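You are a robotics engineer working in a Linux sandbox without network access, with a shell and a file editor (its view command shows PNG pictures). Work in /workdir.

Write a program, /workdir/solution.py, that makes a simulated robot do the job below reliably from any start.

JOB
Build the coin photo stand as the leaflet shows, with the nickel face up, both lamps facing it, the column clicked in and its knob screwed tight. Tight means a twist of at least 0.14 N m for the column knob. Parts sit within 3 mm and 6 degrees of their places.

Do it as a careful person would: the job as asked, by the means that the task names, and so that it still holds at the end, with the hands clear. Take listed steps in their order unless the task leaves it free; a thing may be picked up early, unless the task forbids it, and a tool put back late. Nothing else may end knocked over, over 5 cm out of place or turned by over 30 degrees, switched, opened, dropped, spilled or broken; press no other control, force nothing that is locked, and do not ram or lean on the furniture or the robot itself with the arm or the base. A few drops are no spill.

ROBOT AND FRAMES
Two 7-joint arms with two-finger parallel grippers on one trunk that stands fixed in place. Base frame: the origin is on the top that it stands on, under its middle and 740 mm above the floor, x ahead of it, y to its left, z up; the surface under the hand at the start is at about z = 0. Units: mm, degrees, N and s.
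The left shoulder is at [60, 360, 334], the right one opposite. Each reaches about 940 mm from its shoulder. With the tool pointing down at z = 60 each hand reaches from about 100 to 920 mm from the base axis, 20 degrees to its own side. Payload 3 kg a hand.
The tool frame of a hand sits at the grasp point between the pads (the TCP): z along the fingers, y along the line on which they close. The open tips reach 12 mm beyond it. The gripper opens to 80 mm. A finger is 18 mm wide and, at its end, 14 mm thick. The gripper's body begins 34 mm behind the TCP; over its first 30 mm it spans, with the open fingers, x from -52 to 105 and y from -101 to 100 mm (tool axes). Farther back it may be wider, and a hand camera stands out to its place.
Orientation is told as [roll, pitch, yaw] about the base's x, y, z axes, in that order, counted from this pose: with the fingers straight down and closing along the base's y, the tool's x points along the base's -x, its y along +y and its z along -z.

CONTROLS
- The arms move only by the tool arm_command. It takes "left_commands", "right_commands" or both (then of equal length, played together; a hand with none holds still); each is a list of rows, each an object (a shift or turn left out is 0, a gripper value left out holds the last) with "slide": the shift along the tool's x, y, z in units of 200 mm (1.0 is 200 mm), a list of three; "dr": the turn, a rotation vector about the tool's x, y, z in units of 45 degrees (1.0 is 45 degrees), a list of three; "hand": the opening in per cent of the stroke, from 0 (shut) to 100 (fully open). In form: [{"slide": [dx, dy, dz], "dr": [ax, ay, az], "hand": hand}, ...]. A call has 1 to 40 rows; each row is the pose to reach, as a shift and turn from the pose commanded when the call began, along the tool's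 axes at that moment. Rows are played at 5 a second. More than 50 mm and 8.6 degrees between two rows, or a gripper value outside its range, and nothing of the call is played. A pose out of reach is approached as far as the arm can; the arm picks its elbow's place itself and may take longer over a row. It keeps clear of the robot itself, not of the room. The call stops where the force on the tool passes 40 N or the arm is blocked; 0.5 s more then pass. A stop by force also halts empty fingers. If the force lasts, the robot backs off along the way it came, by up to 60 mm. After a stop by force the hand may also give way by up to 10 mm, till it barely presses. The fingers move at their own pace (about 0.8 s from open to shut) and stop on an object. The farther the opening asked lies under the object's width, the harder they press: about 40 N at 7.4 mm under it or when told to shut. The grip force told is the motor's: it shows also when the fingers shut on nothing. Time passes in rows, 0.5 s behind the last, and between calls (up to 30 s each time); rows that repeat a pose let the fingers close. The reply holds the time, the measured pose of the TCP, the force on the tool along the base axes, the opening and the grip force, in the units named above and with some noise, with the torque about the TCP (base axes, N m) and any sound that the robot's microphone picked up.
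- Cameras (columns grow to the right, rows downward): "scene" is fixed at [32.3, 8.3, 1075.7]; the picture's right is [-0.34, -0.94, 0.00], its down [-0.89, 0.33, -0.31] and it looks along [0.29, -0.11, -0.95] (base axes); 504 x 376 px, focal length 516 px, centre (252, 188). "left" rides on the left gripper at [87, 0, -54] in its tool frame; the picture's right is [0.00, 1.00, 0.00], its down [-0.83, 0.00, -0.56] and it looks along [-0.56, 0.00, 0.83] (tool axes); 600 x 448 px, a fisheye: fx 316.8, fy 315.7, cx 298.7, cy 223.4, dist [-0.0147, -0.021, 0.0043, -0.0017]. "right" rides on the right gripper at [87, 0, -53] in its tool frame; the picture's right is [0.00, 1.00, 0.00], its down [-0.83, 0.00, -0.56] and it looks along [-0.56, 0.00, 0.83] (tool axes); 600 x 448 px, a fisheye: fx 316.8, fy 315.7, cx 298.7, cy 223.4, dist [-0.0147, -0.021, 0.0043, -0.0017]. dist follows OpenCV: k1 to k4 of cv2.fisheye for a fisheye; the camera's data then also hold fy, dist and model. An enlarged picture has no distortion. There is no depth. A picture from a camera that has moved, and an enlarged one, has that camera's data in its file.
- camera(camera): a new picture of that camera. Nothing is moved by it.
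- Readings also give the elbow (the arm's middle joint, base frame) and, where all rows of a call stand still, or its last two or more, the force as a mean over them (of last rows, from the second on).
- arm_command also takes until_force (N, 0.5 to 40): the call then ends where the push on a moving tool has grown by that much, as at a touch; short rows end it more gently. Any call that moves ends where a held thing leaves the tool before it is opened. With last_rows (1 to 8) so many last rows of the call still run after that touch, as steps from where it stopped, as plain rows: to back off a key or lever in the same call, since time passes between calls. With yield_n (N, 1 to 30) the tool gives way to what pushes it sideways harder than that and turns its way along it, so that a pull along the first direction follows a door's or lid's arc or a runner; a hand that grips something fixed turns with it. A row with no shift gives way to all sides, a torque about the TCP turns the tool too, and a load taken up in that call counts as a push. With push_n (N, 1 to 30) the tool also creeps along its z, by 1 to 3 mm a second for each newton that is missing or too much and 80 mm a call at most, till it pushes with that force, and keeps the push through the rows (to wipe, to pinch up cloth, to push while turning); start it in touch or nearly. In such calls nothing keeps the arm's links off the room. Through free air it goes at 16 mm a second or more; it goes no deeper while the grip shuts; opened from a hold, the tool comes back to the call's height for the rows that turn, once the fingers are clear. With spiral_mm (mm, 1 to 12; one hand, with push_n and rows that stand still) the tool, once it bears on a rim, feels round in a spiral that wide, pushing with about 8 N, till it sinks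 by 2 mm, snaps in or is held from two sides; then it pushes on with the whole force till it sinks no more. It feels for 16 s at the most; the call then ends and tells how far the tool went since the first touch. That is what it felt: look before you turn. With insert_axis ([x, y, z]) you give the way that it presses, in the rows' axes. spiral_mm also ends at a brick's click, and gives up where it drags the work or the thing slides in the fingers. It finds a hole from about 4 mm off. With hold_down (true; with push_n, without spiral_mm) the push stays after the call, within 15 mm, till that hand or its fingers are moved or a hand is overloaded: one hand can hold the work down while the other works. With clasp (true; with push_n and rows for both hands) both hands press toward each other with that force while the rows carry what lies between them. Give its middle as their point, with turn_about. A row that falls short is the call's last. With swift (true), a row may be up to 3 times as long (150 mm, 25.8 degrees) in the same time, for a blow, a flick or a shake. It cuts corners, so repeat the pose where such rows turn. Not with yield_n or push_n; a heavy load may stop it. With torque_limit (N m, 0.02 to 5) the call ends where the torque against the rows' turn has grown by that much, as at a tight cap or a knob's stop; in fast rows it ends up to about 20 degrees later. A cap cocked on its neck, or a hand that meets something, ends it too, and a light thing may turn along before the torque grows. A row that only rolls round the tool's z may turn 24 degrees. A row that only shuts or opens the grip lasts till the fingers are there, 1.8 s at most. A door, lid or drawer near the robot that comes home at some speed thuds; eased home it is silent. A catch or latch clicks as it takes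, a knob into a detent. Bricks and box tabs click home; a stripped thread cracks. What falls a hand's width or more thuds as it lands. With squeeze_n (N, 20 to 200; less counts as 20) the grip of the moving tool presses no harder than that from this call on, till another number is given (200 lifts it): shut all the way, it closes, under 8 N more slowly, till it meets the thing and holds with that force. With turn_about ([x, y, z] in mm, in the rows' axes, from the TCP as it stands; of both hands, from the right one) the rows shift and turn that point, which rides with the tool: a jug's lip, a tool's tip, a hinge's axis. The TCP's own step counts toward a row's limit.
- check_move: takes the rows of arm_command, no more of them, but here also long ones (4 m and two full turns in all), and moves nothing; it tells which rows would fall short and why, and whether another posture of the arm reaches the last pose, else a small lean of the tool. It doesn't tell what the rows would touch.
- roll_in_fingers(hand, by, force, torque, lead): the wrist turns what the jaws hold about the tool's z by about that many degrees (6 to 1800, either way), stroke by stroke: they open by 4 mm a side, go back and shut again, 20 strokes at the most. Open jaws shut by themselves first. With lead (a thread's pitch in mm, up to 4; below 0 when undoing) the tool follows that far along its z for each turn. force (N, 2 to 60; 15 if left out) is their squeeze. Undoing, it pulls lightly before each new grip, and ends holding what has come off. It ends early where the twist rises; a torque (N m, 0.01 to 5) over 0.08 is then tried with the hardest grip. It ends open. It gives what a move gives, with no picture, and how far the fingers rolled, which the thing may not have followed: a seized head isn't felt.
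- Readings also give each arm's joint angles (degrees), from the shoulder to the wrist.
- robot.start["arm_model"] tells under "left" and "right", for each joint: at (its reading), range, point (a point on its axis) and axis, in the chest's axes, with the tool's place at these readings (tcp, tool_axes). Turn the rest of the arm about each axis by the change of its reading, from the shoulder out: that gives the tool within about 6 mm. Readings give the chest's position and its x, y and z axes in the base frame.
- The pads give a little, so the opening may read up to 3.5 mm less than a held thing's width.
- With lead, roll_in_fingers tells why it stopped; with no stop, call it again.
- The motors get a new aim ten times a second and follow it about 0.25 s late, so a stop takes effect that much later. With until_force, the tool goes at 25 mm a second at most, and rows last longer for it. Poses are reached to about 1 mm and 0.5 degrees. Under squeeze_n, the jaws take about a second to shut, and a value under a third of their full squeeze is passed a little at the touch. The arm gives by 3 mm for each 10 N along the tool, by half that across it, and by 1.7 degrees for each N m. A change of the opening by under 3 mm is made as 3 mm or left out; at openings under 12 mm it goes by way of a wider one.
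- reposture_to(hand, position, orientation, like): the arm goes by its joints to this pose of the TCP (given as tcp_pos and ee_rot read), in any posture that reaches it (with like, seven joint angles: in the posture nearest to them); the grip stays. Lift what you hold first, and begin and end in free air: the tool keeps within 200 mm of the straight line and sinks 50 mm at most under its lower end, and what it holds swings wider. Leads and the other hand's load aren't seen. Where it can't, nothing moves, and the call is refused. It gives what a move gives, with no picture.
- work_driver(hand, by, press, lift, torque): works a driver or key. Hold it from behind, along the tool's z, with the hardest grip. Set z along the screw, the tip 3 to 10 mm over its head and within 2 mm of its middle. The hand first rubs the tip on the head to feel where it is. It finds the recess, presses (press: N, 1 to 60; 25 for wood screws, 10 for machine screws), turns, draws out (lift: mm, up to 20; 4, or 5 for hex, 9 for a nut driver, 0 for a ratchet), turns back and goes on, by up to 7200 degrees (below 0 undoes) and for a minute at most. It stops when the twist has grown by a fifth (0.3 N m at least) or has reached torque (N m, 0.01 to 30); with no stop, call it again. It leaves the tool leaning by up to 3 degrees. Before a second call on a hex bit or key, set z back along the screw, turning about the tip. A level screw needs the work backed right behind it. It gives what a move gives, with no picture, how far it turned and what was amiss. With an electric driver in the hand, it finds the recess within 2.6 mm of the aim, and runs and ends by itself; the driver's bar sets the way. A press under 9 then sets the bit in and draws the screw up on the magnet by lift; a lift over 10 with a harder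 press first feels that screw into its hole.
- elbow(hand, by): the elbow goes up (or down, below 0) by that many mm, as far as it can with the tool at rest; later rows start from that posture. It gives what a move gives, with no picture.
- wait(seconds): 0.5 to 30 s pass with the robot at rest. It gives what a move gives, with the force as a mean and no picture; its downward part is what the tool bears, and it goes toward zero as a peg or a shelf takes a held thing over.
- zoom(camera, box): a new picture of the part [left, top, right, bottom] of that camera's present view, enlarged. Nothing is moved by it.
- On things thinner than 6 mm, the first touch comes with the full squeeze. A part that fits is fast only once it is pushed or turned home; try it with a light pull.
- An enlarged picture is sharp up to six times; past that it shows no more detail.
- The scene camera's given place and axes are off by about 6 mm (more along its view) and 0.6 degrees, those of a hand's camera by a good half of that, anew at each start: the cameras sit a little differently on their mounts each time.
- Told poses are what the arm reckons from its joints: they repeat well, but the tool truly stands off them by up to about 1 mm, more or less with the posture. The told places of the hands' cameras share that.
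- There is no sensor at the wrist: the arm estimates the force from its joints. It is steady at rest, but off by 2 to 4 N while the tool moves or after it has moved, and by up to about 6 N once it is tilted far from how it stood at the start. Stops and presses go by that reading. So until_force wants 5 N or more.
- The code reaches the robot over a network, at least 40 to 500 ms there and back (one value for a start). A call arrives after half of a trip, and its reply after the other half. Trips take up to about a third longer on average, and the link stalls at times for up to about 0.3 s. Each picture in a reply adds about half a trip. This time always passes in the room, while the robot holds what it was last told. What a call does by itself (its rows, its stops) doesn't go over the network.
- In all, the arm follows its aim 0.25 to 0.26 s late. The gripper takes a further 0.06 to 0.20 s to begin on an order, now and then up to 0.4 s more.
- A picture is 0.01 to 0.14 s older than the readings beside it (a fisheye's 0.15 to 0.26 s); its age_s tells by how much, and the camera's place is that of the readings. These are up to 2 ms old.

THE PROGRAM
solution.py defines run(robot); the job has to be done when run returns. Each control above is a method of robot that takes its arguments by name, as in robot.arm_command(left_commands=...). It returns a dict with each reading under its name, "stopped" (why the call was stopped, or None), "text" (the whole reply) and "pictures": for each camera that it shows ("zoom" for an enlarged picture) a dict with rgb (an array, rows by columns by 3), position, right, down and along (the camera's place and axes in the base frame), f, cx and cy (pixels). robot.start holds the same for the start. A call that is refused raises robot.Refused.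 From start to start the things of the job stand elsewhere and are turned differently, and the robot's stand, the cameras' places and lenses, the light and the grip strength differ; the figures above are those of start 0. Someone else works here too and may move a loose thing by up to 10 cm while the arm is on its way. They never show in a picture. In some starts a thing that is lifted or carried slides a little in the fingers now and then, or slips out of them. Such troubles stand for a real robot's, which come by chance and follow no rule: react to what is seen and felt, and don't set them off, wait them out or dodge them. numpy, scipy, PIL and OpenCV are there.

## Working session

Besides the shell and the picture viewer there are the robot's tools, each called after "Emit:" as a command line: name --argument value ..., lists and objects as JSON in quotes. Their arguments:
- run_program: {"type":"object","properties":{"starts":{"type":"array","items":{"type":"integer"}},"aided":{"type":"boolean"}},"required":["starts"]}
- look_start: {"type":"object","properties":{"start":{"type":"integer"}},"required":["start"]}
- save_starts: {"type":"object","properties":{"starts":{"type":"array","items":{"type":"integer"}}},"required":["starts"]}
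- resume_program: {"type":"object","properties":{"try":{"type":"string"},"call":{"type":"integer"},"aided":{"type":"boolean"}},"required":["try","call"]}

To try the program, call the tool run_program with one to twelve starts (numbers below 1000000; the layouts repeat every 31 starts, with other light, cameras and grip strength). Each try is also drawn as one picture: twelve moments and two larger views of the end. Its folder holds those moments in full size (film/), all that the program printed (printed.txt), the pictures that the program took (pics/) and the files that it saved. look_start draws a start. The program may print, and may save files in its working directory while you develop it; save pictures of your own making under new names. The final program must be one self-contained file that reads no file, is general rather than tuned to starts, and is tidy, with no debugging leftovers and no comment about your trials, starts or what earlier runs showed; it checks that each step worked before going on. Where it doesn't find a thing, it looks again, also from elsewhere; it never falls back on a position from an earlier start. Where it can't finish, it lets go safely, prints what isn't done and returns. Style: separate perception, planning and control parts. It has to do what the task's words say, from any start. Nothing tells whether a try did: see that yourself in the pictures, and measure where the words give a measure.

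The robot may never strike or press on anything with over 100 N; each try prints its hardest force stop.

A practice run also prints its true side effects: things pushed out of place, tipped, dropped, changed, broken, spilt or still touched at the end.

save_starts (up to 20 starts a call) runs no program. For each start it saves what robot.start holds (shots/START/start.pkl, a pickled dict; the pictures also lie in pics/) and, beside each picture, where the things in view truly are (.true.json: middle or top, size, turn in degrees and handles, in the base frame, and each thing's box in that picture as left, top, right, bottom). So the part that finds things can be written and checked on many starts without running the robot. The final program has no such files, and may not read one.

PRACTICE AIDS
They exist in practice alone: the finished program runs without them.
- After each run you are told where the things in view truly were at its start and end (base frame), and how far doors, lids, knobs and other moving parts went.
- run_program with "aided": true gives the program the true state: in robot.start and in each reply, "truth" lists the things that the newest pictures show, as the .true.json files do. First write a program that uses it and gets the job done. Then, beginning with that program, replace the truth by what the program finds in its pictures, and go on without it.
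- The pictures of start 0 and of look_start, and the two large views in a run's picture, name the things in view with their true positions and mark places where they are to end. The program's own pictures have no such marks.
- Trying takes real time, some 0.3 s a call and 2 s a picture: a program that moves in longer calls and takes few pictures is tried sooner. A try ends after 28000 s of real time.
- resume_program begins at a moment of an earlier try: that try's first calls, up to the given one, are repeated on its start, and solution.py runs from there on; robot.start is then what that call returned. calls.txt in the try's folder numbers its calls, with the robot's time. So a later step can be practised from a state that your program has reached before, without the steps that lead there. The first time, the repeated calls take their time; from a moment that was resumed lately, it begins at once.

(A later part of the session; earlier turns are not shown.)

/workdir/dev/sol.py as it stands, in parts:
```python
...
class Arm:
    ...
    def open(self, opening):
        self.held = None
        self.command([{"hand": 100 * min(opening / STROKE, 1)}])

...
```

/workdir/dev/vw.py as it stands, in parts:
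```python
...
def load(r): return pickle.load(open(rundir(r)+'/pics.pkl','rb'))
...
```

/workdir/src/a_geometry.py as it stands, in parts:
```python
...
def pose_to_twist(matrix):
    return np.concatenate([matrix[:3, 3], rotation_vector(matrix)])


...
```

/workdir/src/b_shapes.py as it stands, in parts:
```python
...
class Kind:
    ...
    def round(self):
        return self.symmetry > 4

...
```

```bash
cd /workdir && cat src/c_view.py; cat dev/common.py
```

```text
# ======================================================================================
# Perception: pictures and edges
# ======================================================================================

# For each colour, against the table's wood: mean and spread of log(R/G), log(B/G), log brightness.
PALETTE = np.array([
    [(0.00, 0.01, -0.10), (0.06, 0.09, 0.40)], [(-0.42, 0.20, -0.70), (0.06, 0.06, 0.35)],
    [(-0.14, 0.20, -1.10), (0.09, 0.13, 0.38)], [(-0.20, 0.36, -0.05), (0.04, 0.05, 0.22)],
    [(-0.17, 0.25, 0.35), (0.06, 0.07, 0.25)], [(0.58, 0.18, -0.35), (0.20, 0.12, 0.45)],
    [(0.24, 0.35, -0.80), (0.12, 0.07, 0.30)], [(-0.45, 0.62, -0.50), (0.16, 0.15, 0.45)]], np.float32)
HEADINGS = 8


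def as_bytes(shares):
    return np.rint(255 * shares).astype(np.uint8)


def shades(rgb):
    """For each pixel log(R/G), log(B/G) and log brightness."""
    red, green, blue = np.moveaxis(np.log(rgb + 8), -1, 0)
    return np.stack([red - green, blue - green, (red + green + blue) / 3], -1)


class View:
    """A picture from a hand camera, with the means to project into it and measure its edges."""

    def __init__(self, picture, mount_error, hand_bodies=()):
        self.rgb, self.mount_error = picture["rgb"], mount_error
        axes = np.array([picture["right"], picture["down"], picture["along"]]).T
        self.told = pose(picture["position"], Rotation.from_matrix(axes).as_matrix())
        self.focal = np.array([picture["f"], picture.get("fy", picture["f"])])
        self.middle = np.array([picture["cx"], picture["cy"]]) - 0.5
        self.distortion = picture.get("dist")
        self.size = np.array(self.rgb.shape[1::-1])
        self.pyramid = [cv2.GaussianBlur(np.log(self.rgb.astype(np.float32) + 14), (0, 0), 0.6)]
        for _ in range(4):
            self.pyramid.append(cv2.pyrDown(self.pyramid[-1]))
        self.edge_maps = {}
        rows, columns = np.indices(self.rgb.shape[:2])
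        self.clear = as_bytes(~self.covered(hand_bodies))
        self.clear[:3] = self.clear[-3:] = self.clear[:, :3] = self.clear[:, -3:] = 0
        if self.distortion is not None:
            self.clear[np.hypot(columns - self.middle[0], rows - self.middle[1]) > 0.97 * self.focal[0]] = 0

    @property
    def pose(self):
        return self.told @ self.mount_error

    def covered(self, bodies):
        """The pixels that show any of these bodies."""
        mask = np.zeros((*self.rgb.shape[:2], 1), np.uint8)
        for body in bodies:
            for solid in body.shape.solids:
                pixels = self.project(transform(body.pose, solid.rims()))
                cv2.fillConvexPoly(mask, cv2.convexHull(np.clip(pixels, -9e3, 9e3).astype(np.int32)), 1)
        return mask > 0

    @cached_property
    def wood(self):
        """The shade of the table's wood."""
        blurred = cv2.GaussianBlur(self.rgb.astype(np.float32), (0, 0), 0.7)
        features = shades(blurred)
        wooden = (abs(features[..., 0] - 0.3) < 0.19) & (abs(features[..., 1] + 0.55) < 0.25) & (blurred[..., 1] > 46.6)
        return np.median(features[wooden], 0) if wooden.any() else np.zeros(3, np.float32)

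    @cached_property
    def colours(self):
        """For each pixel, how likely each colour is."""
        features = shades(cv2.GaussianBlur(self.rgb.astype(np.float32), (0, 0), 0.7)) - self.wood
        misses = np.dstack([length((features - mean) / deviation) for mean, deviation in PALETTE])
        odds = (1 + misses ** 2 / 8) ** -6 / np.sqrt(PALETTE[:, 1].prod(1))
        return as_bytes(odds / odds.sum(2, keepdims=True))

    def edge_map(self, reach):
        """For each pixel and heading, how well an edge shows within `reach` pixels."""
        if reach not in self.edge_maps:
            image = cv2.GaussianBlur(self.pyramid[0], (0, 0), 0.3 + reach / 5)
            dx, dy = (cv2.Sobel(image, -1, *order, scale=(1 + reach / 4) / 8) for order in ((1, 0), (0, 1)))
            angles = np.arange(HEADINGS, dtype=np.float32) * np.pi / HEADINGS
            slopes = np.stack([((np.cos(a) * dy - np.sin(a) * dx) ** 2).sum(2) for a in angles], 2)
            strongest = slopes.max(2, keepdims=True)
            shown = (slopes / (strongest + 1e-9)) ** 3 * strongest / (strongest + 0.07 ** 2)
            shown = cv2.dilate(shown, cv2.getStructuringElement(cv2.MORPH_ELLIPSE, (reach | 1,) * 2))
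            self.edge_maps[reach] = as_bytes(cv2.GaussianBlur(shown, (0, 0), reach / 3))
        return self.edge_maps[reach]

    def sample(self, layers, pixels, layer=slice(None)):
        """The values, from 0 to 1, that layers of bytes hold at some pixels."""
        columns, rows = (np.minimum(np.maximum(pixels[..., axis] + 0.5, 0), self.size[axis] - 1).astype(int)
                         for axis in (0, 1))
        return layers[rows, columns, layer] / np.float32(255)

    def project(self, points):
        camera = self.pose
        local = (points - camera[:3, 3]) @ camera[:3, :3]
        radius = np.hypot(local[..., 0], local[..., 1]) + 1e-9
        angle = np.arctan2(radius, local[..., 2])
        if self.distortion is None:
            stretch = np.tan(np.minimum(angle, 1.5))
        else:
            square, (k1, k2, k3, k4) = np.minimum(angle, 1.2) ** 2, self.distortion
            stretch = angle * (1 + square * (k1 + square * (k2 + square * (k3 + square * k4))))
        return self.middle + self.focal * local[..., :2] * (stretch / radius)[..., None]

    def visible(self, points, blockers=()):
        """Which points are in the picture and hidden neither by the hand nor by the blockers."""
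        seen, eye = self.sample(self.clear, self.project(points), 0) > 0, self.pose[:3, 3]
        ways = unit(points - eye)
        for body in blockers:
            to_body = body.centre - eye
            near = seen & ((ways @ to_body) ** 2 > to_body @ to_body - body.shape.radius ** 2)
            if near.any():
                seen[near] = ~body.hides(points[near], eye)
        return seen

    def edge_points(self, body, blockers=()):
        """A body's visible edge points and their directions, in the body's own frame."""
        points, tangents = body.edges(self.pose[:3, 3])
        seen = self.visible(transform(body.pose, points), blockers)
        return points[seen], tangents[seen]

    def find_edges(self, points, tangents, width):
        """Looks across each expected edge for a real one within about `width` mm.

        Returns the direction of the search, the distance found along it, how well an edge
        shows there (0 to 1) and the size of a pixel in mm.
        """
        across = unit(cross(points - self.pose[:3, 3], tangents))
        pixels = self.project(points)
        along = unit(self.project(points + 0.1 * tangents) - pixels)
        normal = along[:, ::-1] * (1, -1)
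        scale = np.sum((self.project(points + 0.1 * across) - pixels) * normal, axis=1) / 0.1
        normal, scale = normal * np.sign(scale)[:, None], np.abs(scale) + 1e-6
        width_px = max(width * np.median(scale), 0.8)
        step = max(0.8, width_px / 4)
        level = min(int(np.log2(step / 0.8)), len(self.pyramid) - 1)
        steps = np.arange(-int(2.5 * width_px / step) - 2, int(2.5 * width_px / step) + 3) * step
        profile = 0
        for slide in np.arange(-2, 3) * 1.3 * step:
            grid = (pixels + slide * along)[:, None] + steps[:, None] * normal[:, None]
            profile = profile + cv2.remap(self.pyramid[level], (grid / 2 ** level).astype(np.float32),
                                          None, cv2.INTER_LINEAR, borderMode=cv2.BORDER_REPLICATE)
        slope = length(profile[:, 2:] - profile[:, :-2]) / 5
        before, peak, after = slope[:, :-2], slope[:, 1:-1], slope[:, 2:]
        is_peak = (peak > before) & (peak >= after)
        bend = np.where(is_peak, before - 2 * peak + after, -1)
        where = steps[2:-2] + is_peak * step * (before - after) / (2 * bend)
        weights = is_peak * peak ** 2 / (peak ** 2 + 0.12 ** 2) * np.exp(-(where / width_px) ** 2 / 2)
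        offsets = (weights ** 2 * where).sum(1) / ((weights ** 2).sum(1) + 1e-9) / scale
        return across, offsets, weights.max(1), 1 / scale


def edge_equations(view, body, edges, width, frame):
    """The normal equations for the twist, in `frame`, that brings a body onto a view's edges."""
    points, tangents = transform(body.pose, edges[0]), edges[1] @ body.pose[:3, :3].T
    if len(points) == 0:
        return np.zeros((0, 6)), np.zeros(0), np.zeros(0), np.zeros(0)
    across, offsets, strength, pixel = view.find_edges(points, tangents, width)
    across = across @ frame[:3, :3]
    lever = np.radians(cross(transform(inverse(frame), points), across))
    weights = strength / (0.3 ** 2 + (0.6 * pixel) ** 2 + (0.5 * width) ** 2) / 4
    return np.hstack([across, lever]), offsets, weights, strength


def fit_pose(body, views, widths, prior, spreads, blockers=(), axes=np.eye(3)):
    """Moves a body till its edges meet those in the views; returns the share that they support.

    `prior` is the expected pose and `spreads` how far it may be off, along and about `axes`.
    """
    stiffness = np.diag(1 / np.square(spreads))
    if body.kind.round:
        stiffness[3:, 3:] += 100 * np.outer(prior[:3, 2] @ axes, prior[:3, 2] @ axes)
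    strengths = [np.zeros(0)]
    for width in widths:
        edges = [view.edge_points(body, blockers) for view in views]
        for _ in range(3):
            frame = pose(body.centre, axes)
            back = pose_to_twist(inverse(frame) @ prior @ inverse(body.pose) @ frame)
            matrix, vector, strengths = stiffness.copy(), stiffness @ back, [np.zeros(0)]
            for view, seen in zip(views, edges):
                rows, offsets, weights, strength = edge_equations(view, body, seen, width, frame)
                matrix += rows.T @ (rows * weights[:, None])
                vector += rows.T @ (offsets * weights)
                strengths.append(strength)
            twist = np.linalg.solve(matrix, vector)
            body.pose = frame @ twist_to_pose(twist) @ inverse(frame) @ body.pose
            if np.abs(twist).max() < 0.04 * width:
                break
    strengths = np.concatenate(strengths)
    return strengths.sum() / (len(strengths) + 10)


def calibrate(base, views, widths, blockers=()):
    """Finds how the cameras sit on their mounts, and the base's pose, from views of the base."""
    errors = list({id(view.mount_error): view.mount_error for view in views}.values())
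    spreads = np.concatenate([(50, 50, 0.3, 0.05, 0.05, 20), *[(3, 3, 6, 0.4, 0.4, 0.4)] * len(errors)])
    stiffness = 1 / np.square(spreads)
    for width in np.repeat(widths, 2):
        frame = pose(base.centre)
        level = pose(base.pose[:3, 3] * (1, 1, 0), (align(base.pose[:3, 2], Z) @ base.pose)[:3, :3])
        back = [pose_to_twist(inverse(frame) @ level @ inverse(base.pose) @ frame)]
        back += [-pose_to_twist(error) for error in errors]
        matrix, vector = np.diag(stiffness), stiffness * np.concatenate(back)
        for view in views:
            edges = view.edge_points(base, blockers)
            rows, offsets, weights, _ = edge_equations(view, base, edges, width, frame)
            own = -edge_equations(view, base, edges, width, view.pose)[0]
            rows = np.hstack([rows, *(own * (error is view.mount_error) for error in errors)])
            matrix += rows.T @ (rows * weights[:, None])
            vector += rows.T @ (offsets * weights)
        first, *others = np.linalg.solve(matrix, vector).reshape(-1, 6)
        base.pose = frame @ twist_to_pose(first) @ inverse(frame) @ base.pose
        for error, twist in zip(errors, others):
            error[:] = error @ twist_to_pose(twist)
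import sys,pickle,json,glob,time,os
sys.path.insert(0,'/workdir/dev')
from sol import *
import sol
from show import sheet
np.set_printoptions(suppress=True,precision=2,linewidth=200)
NAMES={'photo stand base':BASE,'coin stage':STAGE,'nickel capsule':CAPSULE,'diffuser tube':TUBE,'plug-in lamp':LAMP,'height spacer':SPACER,'camera arm':ARM,'macro camera':CAMERA,'square column':COLUMN,'column knob':KNOB,'photo stand leaflet':LEAFLET,'stage parts board':STAGE_BOARD,'camera parts board':CAMERA_BOARD}
def truth_of(s):
    out={}
    for f in glob.glob(f'/workdir/shots/{s}/pics/*.true.json'):
        t=json.load(open(f)); t=t if isinstance(t,list) else t['things']
        for e in t:
            if e['name'] in NAMES: out[(e['name'],tuple(e['centre']))]=e
    return list(out.values())
def draw(view,bodies,blockers=(),col=(0,255,255),im=None,k=1):
    im=cv2.resize(view.rgb,None,fx=k,fy=k,interpolation=cv2.INTER_CUBIC) if im is None else im
    for b in bodies:
        P,_=view.edge_points(b,[o for o in blockers if o is not b])
        for u,v in view.project(transform(b.pose,P)): cv2.circle(im,(int(((u+.5)*k-.5)*16),int(((v+.5)*k-.5)*16)),12,col,-1,cv2.LINE_AA,4)
    return im
def survey(s):
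    D=pickle.load(open(f'/workdir/runs/008_start{s}/data.pkl','rb')); E={h:np.eye(4) for h in('left','right')}; V=[]
    for h,n,p,T,q in D:
        if n=='wide': v=View(p,E[h],[Body(fingers(80),T),Body(PALM,T)]); v.hand=h; V.append(v)
    return V,E
STARTS=(0,1,2,3,4,5,6,8,9,10,12,13)
```

```bash
cd /workdir/dev && export OMP_NUM_THREADS=1 && cat > t34.py <<'EOF'
from vw import *
for r in sorted(glob.glob('/workdir/runs/*/pics.pkl')):
    P=pickle.load(open(r,'rb')); d={}
    for e in P: d[e[1]]=e[6]
    print(r.split('/')[3], *[(h,pose_to_twist(E)) for h,E in sorted(d.items())])
P=load('039_start20')
for e in P[:30]: print(e[0],e[1],e[2],pose_to_twist(e[6]),[ (np.round(p[:3,3],1)) for k,p,s in e[5] if 'base' in k])
EOF
python3 t34.py; sed -n 1,66p ../runs/039_start20/log.txt | cut -c1-150
```

```text
010_start8
011_start8 ('left', array([0., 0., 0., 0., 0., 0.])) ('right', array([0., 0., 0., 0., 0., 0.]))
013_start8 ('left', array([ 0.74,  0.87, -6.29, -0.11, -0.77, -0.4 ])) ('right', array([ -1.33,  -1.32, -10.77,  -0.22,  -0.1 ,  -0.04]))
017_start5 ('left', array([ 2.62,  0.75, -4.3 , -0.16, -0.05,  0.11])) ('right', array([-1.73, -0.2 ,  0.57,  0.08,  0.02, -0.33]))
017_start9 ('left', array([ 2.24, -1.06,  3.01, -0.08, -0.01,  0.14])) ('right', array([-1.52,  3.79,  0.42,  0.1 ,  0.07, -0.29]))
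021_start4 ('left', array([ 4.31,  2.38,  2.5 , -0.12, -0.08,  0.08])) ('right', array([-3.51,  2.26,  6.35, -0.06,  0.01,  0.51]))
025_start11 ('left', array([-4.71,  1.85,  3.22,  0.08,  0.09,  0.24])) ('right', array([ 0.62,  1.65, -4.81,  0.26,  0.25, -0.04]))
025_start6 ('left', array([ 3.35, -0.01,  0.43,  0.38, -0.08,  0.31])) ('right', array([ -1.32,  -2.13, -12.03,  -0.32,  -0.15,   0.04]))
025_start8 ('left', array([ 2.24,  1.1 , -5.95,  0.01, -0.85, -0.4 ])) ('right', array([ -1.2 ,  -1.33, -10.79,  -0.22,  -0.12,  -0.04]))
032_start41
039_start17 ('left', array([ 0.65,  1.07,  5.31, -0.25,  0.22, -0.26])) ('right', array([-1.85,  0.56,  2.76,  0.53,  0.42, -0.42]))
039_start20 ('left', array([-2.95, -1.7 ,  3.6 ,  0.07, -0.39, -0.03])) ('right', array([-1.51,  2.05, -2.15,  0.27, -0.11, -0.01]))
8 left camera [0. 0. 0. 0. 0. 0.] []
13 left camera [0. 0. 0. 0. 0. 0.] []
16 left camera [0. 0. 0. 0. 0. 0.] []
19 left camera [0. 0. 0. 0. 0. 0.] []
27 right camera [0. 0. 0. 0. 0. 0.] []
32 right camera [0. 0. 0. 0. 0. 0.] []
35 right camera [0. 0. 0. 0. 0. 0.] []
38 right camera [0. 0. 0. 0. 0. 0.] []
42 right camera [ 0.73  0.47 -3.23  0.06 -0.22 -0.02] [array([351.1, -47. ,  -0.3])]
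43 right zoom [ 0.73  0.47 -3.23  0.06 -0.22 -0.02] [array([351.1, -47. ,  -0.3])]
46 right camera [ 0.73  0.47 -3.23  0.06 -0.22 -0.02] [array([351.1, -47. ,  -0.3])]
47 right zoom [ 0.73  0.47 -3.23  0.06 -0.22 -0.02] [array([351.1, -47. ,  -0.3])]
52 right camera [ 0.73  0.47 -3.23  0.06 -0.22 -0.02] [array([351.1, -47. ,  -0.3])]
53 right zoom [ 0.73  0.47 -3.23  0.06 -0.22 -0.02] [array([351.1, -47. ,  -0.3])]
62 left camera [-0.74 -1.2   3.78  0.13 -0.51  0.02] [array([351.1, -47. ,  -0.3])]
63 left zoom [-0.74 -1.2   3.78  0.13 -0.51  0.02] [array([351.1, -47. ,  -0.3])]
66 left camera [-0.74 -1.2   3.78  0.13 -0.51  0.02] [array([351.1, -47. ,  -0.3])]
67 left zoom [-0.74 -1.2   3.78  0.13 -0.51  0.02] [array([351.1, -47. ,  -0.3])]
71 left camera [-0.74 -1.2   3.78  0.13 -0.51  0.02] [array([351.1, -47. ,  -0.3])]
72 left zoom [-0.74 -1.2   3.78  0.13 -0.51  0.02] [array([351.1, -47. ,  -0.3])]
80 right camera [-1.51  2.05 -2.15  0.27 -0.11 -0.01] [array([351.3, -48.4,  -0.6])]
81 right zoom [-1.51  2.05 -2.15  0.27 -0.11 -0.01] [array([351.3, -48.4,  -0.6])]
85 right camera [-1.51  2.05 -2.15  0.27 -0.11 -0.01] [array([351.3, -48.4,  -0.6])]
86 right zoom [-1.51  2.05 -2.15  0.27 -0.11 -0.01] [array([351.3, -48.4,  -0.6])]
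94 right camera [-1.51  2.05 -2.15  0.27 -0.11 -0.01] [array([351.3, -48.4,  -0.6])]
95 right zoom [-1.51  2.05 -2.15  0.27 -0.11 -0.01] [array([351.3, -48.4,  -0.6])]
96 right zoom [-1.51  2.05 -2.15  0.27 -0.11 -0.01] [array([351.3, -48.4,  -0.6])]
99 right camera [-1.51  2.05 -2.15  0.27 -0.11 -0.01] [array([347.8, -50. ,  -0.7])]
100 right zoom [-1.51  2.05 -2.15  0.27 -0.11 -0.01] [array([347.8, -50. ,  -0.7])]
101 right zoom [-1.51  2.05 -2.15  0.27 -0.11 -0.01] [array([347.8, -50. ,  -0.7])]
1 t1 arm_ l commands=1 [638.7 116.5 330. ] [-0. -0.  0.] w 80.1 g 0.1 F [ 0.2  0.4 -1. ] M [ 0.07  0.22 -0.08]   
2 t2 arm_ r commands=3 [ 490.5 -488.4  330.2] [0. 0. 0.] w 80.1 g 0.1 F [-0.2 -1.5  0.3] M [ 0.12 -0.13 -0.07]   
3 t4 repo r  [ 398.9 -455.5  572.9] [-13. -13.   9.] q [-23,-45,7,128,-1,80,-25] w 80.1 g 0.0 F [0.7 1.  1.4] M [-0.11 -0.01 -0.06] dq1  
4 t6 repo r  [ 367.3 -359.9  641.7] [ 0. -0. 45.] q [1,-35,0,105,0,110,-45] w 80.1 g 0.0 F [-0.5 -1.   1.5] M [ 0.08 -0.25 -0.09] dq1  
5 t8 repo l  [545.2 311.2 337.6] [5. 9. 1.] q [6,-5,1,122,-3,73,8] w 80.1 g 0.1 F [ 0.3 -0.6 -0.1] M [0.11 0.15 0.  ] dq2  
6 t10 repo l  [393.1 430.1 317.9] [-0. 20. -0.] q [-7,-23,-3,142,-4,81,-8] w 80.1 g 0.1 F [ 1.   0.7 -0.9] M [0.06 0.33 0.06] dq1  
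8 camera
9 t14 repo l  [445.9 369.3 342. ] [-7. 27. -3.] q [32,-13,-33,127,-1,92,0] w 80.1 g 0.1 F [-0.1  2.1 -1.7] M [-0.18  0.29  0.15] dq2  
10 t16 repo l  [484.1 300.  377.9] [ 0. 33.  0.] q [70,-2,-63,111,2,103,8] w 80.1 g 0.0 F [ 0.3  0.6 -1. ] M [0.05 0.22 0.11] dq5  
11 t17 repo l  [483.9 300.6 317.8] [-0. 33.  0.] q [68,2,-62,117,5,95,4] w 80.1 g 0.1 F [ 0.5  0.4 -0.3] M [-0.04  0.34  0.13] dq0  
13 camera
14 t21 repo l  [349.8 170.  318.2] [ 0. 17. -0.] q [44,-26,-14,145,3,75,31] w 80.1 g 0.0 F [ 1.   0.  -0.2] M [0.19 0.22 0.1 ] dq2  
16 camera
17 t25 repo l  [452.6  30.  317.3] [ 0. 28.  0.] q [19,9,16,108,13,87,32] w 80.1 g 0.1 F [-0.3  0.3  0.3] M [0.05 0.24 0.13] dq2  
19 camera
20 t29 repo l  [274.6 -94.9 352.3] [-17.   2. -30.] q [31,-14,27,131,27,57,15] w 80.1 g 0.0 F [ 0.6  0.3 -1.1] M [0.1  0.16 0.02] dq1  
21 t31 repo l  [427.3  86.6 465.3] [ -7.  -6. -21.] q [12,-24,18,125,15,73,5] w 80.1 g 0.1 F [-0.2  0.2  0.4] M [-0.03  0.    0.05] dq1  
22 t32 repo l  [434.3 317.9 575.2] [ 5. -9. -7.] q [-8,-36,11,119,2,88,-5] w 80.1 g 0.0 F [0.  1.  0.7] M [-0.13  0.14 -0.04] dq1  
23 t34 repo l  [366.7 359.9 642.2] [ -0.   0. -45.] q [1,-35,-1,105,0,110,-44] w 80.1 g 0.1 F [ 0.7  0.1 -0.6] M [0.09 0.19 0.03] dq1  
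24 t36 repo r  [ 422.1 -312.8  527.4] [16. -9. 10.] q [2,-38,-3,128,16,84,-13] w 80.1 g 0.0 F [-2.  -2.1  0.8] M [ 0.19 -0.25 -0.09] dq0  
25 t38 repo r  [ 393.2 -429.7  318.1] [ 0. 20.  0.] q [-7,-23,-3,142,-4,81,-8] w 80.1 g 0.0 F [-0.5 -1.   1.8] M [ 0.08 -0.14  0.02] dq0  
27 camera
28 t42 repo r  [ 445.7 -368.8  341.9] [ 7. 27.  3.] q [31,-13,-33,127,-1,92,0] w 80.1 g 0.1 F [-0.6 -2.7  0.2] M [ 0.12  0.01 -0.14] dq3  
29 t44 repo r  [ 484.1 -299.5  378. ] [-0. 33. -0.] q [70,-2,-63,111,2,103,8] w 80.1 g 0.0 F [ 1.1 -4.  -0.3] M [ 0.27  0.19 -0.13] dq5  
30 t45 repo r  [ 484.  -300.1  318.3] [-0. 33. -0.] q [68,2,-62,117,5,95,4] w 80.1 g 0.1 F [-1.1 -2.1  1.9] M [ 0.2  -0.05 -0.22] dq0  
32 camera
33 t50 repo r  [ 349.8 -169.8  318. ] [-0. 17. -0.] q [44,-26,-14,145,3,75,31] w 80.1 g 0.0 F [-0.1 -2.7 -0.2] M [ 0.28 -0.04 -0.11] dq2  
35 camera
36 t53 repo r  [451.8 -29.6 317.9] [ 0. 28.  0.] q [18,9,18,108,13,87,32] w 80.1 g 0.1 F [-1.2 -2.   0.8] M [ 0.17 -0.09  0.02] dq0  
38 camera
   # found leaflet 0.73 [ 589.89 -139.87  132.66] [ 0.45 -0.04  0.89]
   # found stage parts board 0.82 [340.17 184.54   9.41] [-0. -0.  1.]
   # found camera parts board 0.64 [ 330.36 -292.52   13.57] [ 0. -0.  1.]
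   # found camera arm 0.95 [ 218.63 -235.93   17.4 ] [ 0.01 -0.02  1.  ]
   # found spacer 0.92 [ 466.89 -272.13   19.44] [ 0.16  0.99 -0.05]
   # found coin stage 0.8 [315.32 171.55  16.08] [-0.02  0.01  1.  ]
   # found column 0.74 [ 398.28 -224.04   78.37] [-0.   -0.01  1.  ]
   # found macro camera 0.69 [ 345.87 -360.     47.14] [-0.    0.01  1.  ]
   # found diffuser tube 0.65 [396.66 185.74  27.  ] [0. 0. 1.]
   # found nickel capsule 0.49 [223.5  270.93   7.44] [-0.08  0.02  1.  ]
   # found knob 0.62 [ 235.94 -328.05   16.08] [-0.01 -0.04  1.  ]
   # found lamp 0.7 [218.52 228.2   34.79] [-0.01  0.    1.  ]
   # found lamp 0.62 [449.05  92.07  42.66] [-0.  0.  1.]
39 t79 repo r  [421.  -52.4 256. ] [18.  4. 61.] q [16,-1,20,130,17,63,-34] w 80.1 g 0.1 F [ 0.2 -1.2  1.5] M [ 0.14 -0.08 -0.02] dq9  
40 t82 repo r  [ 382.8 -102.6  205.9] [  0. -12. 120.] q [32,-11,4,153,21,39,-100] w 80.1 g 0.0 F [-0.5  0.1  2.6] M [-0.18 -0.14 -0.02] dq1  
42 camera
44 t87 repo r  [406.4 -14.8 205.4] [   0.  -12. -150.] q [37,6,7,129,2,57,-168] w 80.1 g 0.1 F [-1.2 -1.   1.4] M [ 0.05 -0.18  0.04] dq5  
46 camera
48 t92 repo r  [394.2 -25.5 209.3] [ 10.  -6. 139.] q [38,3,6,133,5,55,-100] w 80.1 g 0.1 F [-1.5  0.6  0.3] M [-0.05 -0.23  0.09] dq1  
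49 t95 repo r  [381.6 -36.5 212.6] [10.  6. 70.] q [37,0,6,137,8,54,-32] w 80.1 g 0.1 F [ 0.4 -0.1  1.4] M [-0.07 -0.06 -0.04] dq4  
50 t97 repo r  [368.1 -47.  215.7] [-0. 12. -0.] q [35,-4,8,141,11,53,36] w 80.1 g 0.0 F [1.  0.6 0.9] M [-0.12  0.08  0.06] dq8  
52 camera
54 t102 repo r  [327.9 -46.1 402.4] [ 2. -1. 54.] q [37,-27,10,136,8,70,-10] w 80.1 g 0.1 F [-0.3 -0.3  1.6] M [-0.01 -0.16 -0.04] dq1  
55 t104 repo r  [ 412.4 -172.7  478.5] [-1. -6. 34.] q [18,-33,8,131,4,76,-11] w 80.1 g 0.1 F [-1.1  2.4  0.4] M [-0.29 -0.18 -0.14] dq0  
56 t106 repo r  [ 427.9 -318.6  550.9] [ -5. -11.  15.] q [-3,-40,7,126,2,81,-11] w 80.1 g 0.0 F [-1.2  0.6  0.2] M [-0.16 -0.17  0.  ] dq0  
57 t107 repo r  [ 367.3 -359.9  642. ] [ 0.  0. 45.] q [1,-35,0,105,0,110,-44] w 80.1 g 0.1 F [ 0.3  1.5 -0.9] M [-0.15  0.01 -0.08] dq1  
58 t110 repo l  [207.4 203.9 528. ] [  -2.   -3. -117.] q [15,-61,12,135,14,107,-92] w 80.1 g 0.0 F [0.4 0.4 0.5] M [0.04 0.21 0.15] dq1  
59 t112 repo l  [365.   74.2 437.5] [  -3.   -7. -163.] q [28,-22,11,124,8,84,-126] w 80.1 g 0.1 F [0.7 1.8 1.2] M [-0.23  0.19  0.14] dq1  
60 t114 repo l  [406.5 -79.4 205.3] [  0. -12. 150.] q [39,17,12,114,1,61,-160] w 80.1 g 0.1 F [-0.1  1.4 -1.4] M [-0.04  0.16  0.01] dq2  
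62 camera
64 t120 repo l  [351.1  16.9 205.2] [  0. -12. -90.] q [26,-8,23,151,23,29,-60] w 80.1 g 0.1 F [0.2 0.4 0.8] M [-0.01  0.12  0.13] dq1  
66 camera
68 t125 repo l  [318.2 -16.6 204.3] [ -0.  -6. -45.] q [32,-6,24,149,4,31,8] w 80.1 g 0.1 F [0.1 0.3 0.1] M [-0.05  0.09 -0.04] dq1  
69 t128 repo l  [287.1 -47.2 206. ] [  0. -12.  -0.] q [35,-5,28,146,-16,34,76] w 80.1 g 0.1 F [-0.5  1.   1.1] M [-0.11  0.12  0.03] dq5  
71 camera
   # == coin stage 0
```

```bash
cd /workdir/dev && export OMP_NUM_THREADS=1 && python3 vw.py 039_start20 16 19 35 43 47 53 63 67 72; cat ../src/d_detect.py; sed -n 1,188p ../src/b_shapes.py | grep -n -A14 "^BASE"
```

```text
# ======================================================================================
# Perception: finding things
# ======================================================================================

FOUND = 0.42
WORK_AREA = (np.arange(100.0, 700.0, 4), np.arange(-680.0, 640.0, 4))


def resting(kind, rotation, place, floor):
    """The pose of a thing that rests on a floor, with its centre over a place."""
    centre = transform(rotation, kind.shape.centre)
    lowest = transform(rotation, kind.shape.vertices)[:, 2].min()
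    return shift(place[0] - centre[0], place[1] - centre[1], floor - lowest) @ rotation


def thin_out(count, limit):
    return np.linspace(0, count - 1, min(count, limit)).astype(int)


def headings_of(directions):
    return np.rint(np.arctan2(directions[..., 1], directions[..., 0]) * HEADINGS / np.pi).astype(int) % HEADINGS


def colour_seeds(kind, views, known, limit):
    """Places where the views agree on a patch of a thing's colours that no known thing explains."""
    colours = list({solid.colours[0] for solid in kind.shape.solids if solid.colours} - {WOOD})
    heights = ([z for z in (8.0, 20, 34, 48, 72) if z < 2 * kind.shape.radius] if kind.seats
               else [transform(kind.rests[0], kind.shape.centre)[2]])
    grid = np.stack(np.meshgrid(*WORK_AREA, heights, indexing="ij"), -1)
    explained = [ROBOT_FEET, *(thing for thing in known if thing.kind.seats or thing.kind is LEAFLET)]
    total = 0
    for view in views:
        clear = view.clear[..., 0] * ~ndimage.binary_dilation(view.covered(explained)[..., 0], iterations=3)
        patches = as_bytes(np.sqrt(np.minimum(view.colours[..., colours].sum(2) / 255, 1)))
        layers = np.dstack([patches, view.edge_map(4).max(2) if kind.seats else clear, clear])
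        total = total + view.sample(layers & clear[..., None], view.project(grid))
    patches, edges = (total[..., layer] / (total[..., 2] + 0.5) for layer in (0, 1))
    patches = patches ** 3 * edges
    for thing in known:
        near = patches > 0.02
        patches[near] *= thing.distance(grid[near]) > (5 if thing.kind is BASE else -1)
    blur = np.sort(kind.shape.high - kind.shape.low)[1] / 9
    best = ndimage.gaussian_filter(patches, (blur, blur, 0)).max(2)
    peaks = (best == ndimage.maximum_filter(best, int(2 * blur) + 1)) & (best > 0.05 * best.max())
    return grid[:, :, 0][peaks][np.argsort(-best[peaks])[:limit]]


def match(thing, view, offsets, tolerance, blockers, limit):
    """How well a thing, moved by each offset, meets a view's edges and colours; and its share in view."""
    eye, centre = view.pose[:3, 3], thing.centre
    shifts = (view.project(centre + offsets) - view.project(centre))[:, None]
    points, tangents = thing.edges(eye)
    some = thin_out(len(points), limit)
    points, tangents = transform(thing.pose, points[some]), tangents[some] @ thing.pose[:3, :3].T
    seen = view.visible(points, blockers)
    if seen.sum() < 8:
        return np.zeros(len(offsets)), 0.0
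    points, tangents = points[seen], tangents[seen]
    pixels = view.project(points)
    headings = headings_of(view.project(points + tangents) - pixels)
    reach = 2 ** round(np.log2(max(2, tolerance * view.focal[0] / length(centre - eye))))
    score = view.sample(view.edge_map(reach), pixels + shifts, headings).mean(1)
    if thing.kind.paint is not None:
        skin, paint = thing.kind.paint
        some = thin_out(len(skin), 2 * limit)
        skin, paint = transform(thing.pose, skin[some]), paint[some]
        shown = view.visible(skin, (thing, *blockers))
        inside = view.sample(view.colours, view.project(skin[shown]) + shifts)
        inside = (inside * paint[shown]).sum((1, 2)) / (shown.sum() + 1e-6)
        across = 1.6 * tolerance * unit(cross(points - eye, tangents))
        halo = np.concatenate([points + across, points - across])
        halo = halo[~thing.hides(2 * halo - eye, eye, 0)]
        outside = view.sample(view.colours, view.project(halo) + shifts, thing.shape.solids[0].colours[0])
        score = score * (0.15 + inside) * (1 - outside.sum(1) / (len(halo) + 1))
    return score, seen.mean()


def rate(thing, views, blockers, offsets=np.zeros((1, 3)), tolerance=2.5, limit=200):
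    scores, shares = zip(*(match(thing, view, offsets, tolerance, blockers, limit) for view in views))
    return np.square(shares) @ np.array(scores) / (np.square(shares).sum() + 0.1)


def best_views(kind, place, views, count):
    """The wide views that show the most of a thing's surroundings, from nearest."""
    around = place * (1, 1, 0) + 0.6 * kind.shape.radius * np.array([X, -X, Y, -Y, Z, 0 * Z])
    worth = {view: view.visible(around).mean() ** 2 / length(view.pose[:3, 3] - place)
             for view in views if view.distortion is not None}
    return [view for view in sorted(worth, key=worth.get, reverse=True)[:count] if worth[view]]


def slide(things, views, tolerance, steps):
    """Each thing with its score, shifted over the table to where it fits best."""
    offsets = tolerance * np.array([(x, y, 0) for x in range(-steps, steps + 1)
                                    for y in range(-steps, steps + 1)])
    scores = [rate(thing, views, (), offsets, tolerance, 50) for thing in things]
    return [(score.max(), thing.at(pose(offsets[score.argmax()]) @ thing.pose))
            for score, thing in zip(scores, things)]


def trials(kind, rest, seed, tolerance, floor):
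    """A thing at a seed in all the headings that can be told apart."""
    upright = abs(rest[2, 2]) > 0.999
    reach = length(((kind.shape.vertices - kind.shape.centre) @ rest[:3, :3].T)[:, :2]).max()
    span = 360 / kind.symmetry if upright else 180 if kind.reversible and kind.symmetry > 1 else 360
    headings = [0] if upright and kind.round else spread(0, span, 150 * tolerance / reach)
    return [Thing(kind, resting(kind, turn(Z, heading) @ rest, seed, floor)) for heading in headings]


def ranked(scored):
    return sorted(scored, key=lambda entry: -entry[0])


def search(kind, views, known, seeds, rests, count=1):
    """The things of a kind near these seeds that fit the views best, each with its score."""
    tolerance = np.clip(kind.shape.radius / 14, 3, 12)
    if kind is BASE:
        known = [other for other in known if other.seat is None]
    blockers = [other for other in known if other.shape.high[2] > 30]
    guesses, fitted, chosen = [], [], []
    for seed in seeds:
        near = best_views(kind, seed, views, 3)
        on_base = any(other.kind is BASE and other.distance(seed * (1, 1, 0) + 12 * Z) < 0 for other in known)
        floor = 0 if not kind.seats else BASE.shape.solids[0].z1 if on_base else BOARD_TOP / 2
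        for rest in rests if near else ():
            guesses += ranked(slide(trials(kind, rest, seed, tolerance, floor), near, tolerance, 8))[:3]
    for _, thing in ranked(guesses)[:8 * count]:
        near = best_views(kind, thing.centre, views, 5)
        if not near:
            continue
        if tolerance > 5:
            turned = [thing.at(about(thing.centre, turn(Z, by)) @ thing.pose) for by in range(-8, 9, 2)]
            thing = ranked(slide(turned, near, 4, round(tolerance / 2)))[0][1]
        lean, rise = (8, 4) if kind.seats else (0.1, 0.3)
        fit_pose(thing, near, (3, 1.8, 1), thing.pose, (20, 20, rise, lean, lean, 20), blockers)
        thing.views = near
        if not overlaps(thing, known):
            fitted.append((rate(thing, near, blockers)[0], thing))
    for score, thing in ranked(fitted):
        if len(chosen) < count and not overlaps(thing, [other for _, other in chosen]):
            chosen.append((score, thing))
    return chosen


def find(kind, views, known, count=1, hints=()):
    """The things of a kind that the views show, each with its score; fewer if some don't show."""
    if kind is COLUMN:
        seeds = [(thing.pose @ COLUMN_HOLDER)[:3, 3] for thing in known if thing.kind is CAMERA_BOARD]
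        seeds += [hint + 45 * (x * X + y * Y) for hint in hints for x in range(-2, 3) for y in range(-2, 3)]
    elif kind is LEAFLET:       # its colour also fills the space behind it
        seeds = [seed - nearer * X for seed in colour_seeds(kind, views, known, 3) for nearer in (130, 50, 210)]
    else:
        seeds = [*hints, *colour_seeds(kind, views, known, 14)]
    usual, likely = 8 if kind.round else 2 + count, kind.rests + kind.rare_rests * bool(hints)
    found = []
    for some, rests in ((seeds[:usual], likely), (seeds[usual:], kind.rests), (seeds, kind.rare_rests)):
        if len(found) < count:
            others = [*known, *(thing for _, thing in found)]
            found += [(score, thing) for score, thing in search(kind, views, others, some, rests, count)
                      if score > FOUND]
    return ranked(found)[:count]


def overlaps(thing, others):
    """Whether a good part of a thing lies inside others, or the other way round."""
    def buried(one, other):
        return np.mean(other.distance(transform(one.pose, one.shape.skin[0])) < 0) > 0.25
    return any(buried(thing, other) and other.kind.seats or other.bulk.distance(thing.centre) < -1.5
               or other.kind.seats and buried(other, thing) for other in others)


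def find_wall(views):
    """Where the wall on the right meets the table."""
    line = np.stack(np.meshgrid(np.arange(180.0, 740, 8), np.arange(NEAREST_WALL + 20, -900, -3), [0]), -1)[:, :, 0]
    shown = count = 0
    for view in views:
        pixels = view.project(line)
        seen = view.sample(view.clear, pixels, 0)
        shown += (seen * view.sample(view.edge_map(4), pixels, headings_of(view.project(line + X) - pixels))).sum(1)
        count += seen.sum(1)
    score = shown / (count + 10)
    return line[score.argmax(), 0, 1] + 10 if score.max() > 0.55 else NEAREST_WALL
82:BASE = Kind("base", Shape(
83-    [Prism(100, 85, 0, 24, bevel=0.8, colours=(GREY, BLACK)),
84-     Prism(22, 22, 24, 40, 0, 55, 0.8, (GREY, BLACK))],
85-    [Prism(10.3, 10.3, 6, 40, 0, 55, 1.2), Prism(24.5, None, 18, 24, 0, -22, 1.0),
86-     Prism(4.3, 10.3, 10, 24, 66, -22, 1.0), Prism(4.3, 10.3, 10, 24, -66, -22, 1.0)], step=4))
87-
88-STAGE = Kind(
89-    "coin stage",
90-    Shape([Prism(24, None, 0, 20, bevel=1.0, colours=(BLACK, GREY)),
91-           Prism(15.4, None, 16, 16.1, colours=(PLUM,))],
92-          [Prism(15.5, None, 16, 20, bevel=1.2)]),
93-    ROUND, (UPRIGHT,), (ON_SIDE, ON_HEAD), grips=(Grip((0, 0, 20), 48, tilts=STEEP),),
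94-    mark=(15.5, 1), seats=(shift(0, -22, 18),), entry=6)
95-
96-CAPSULE = Kind(
```

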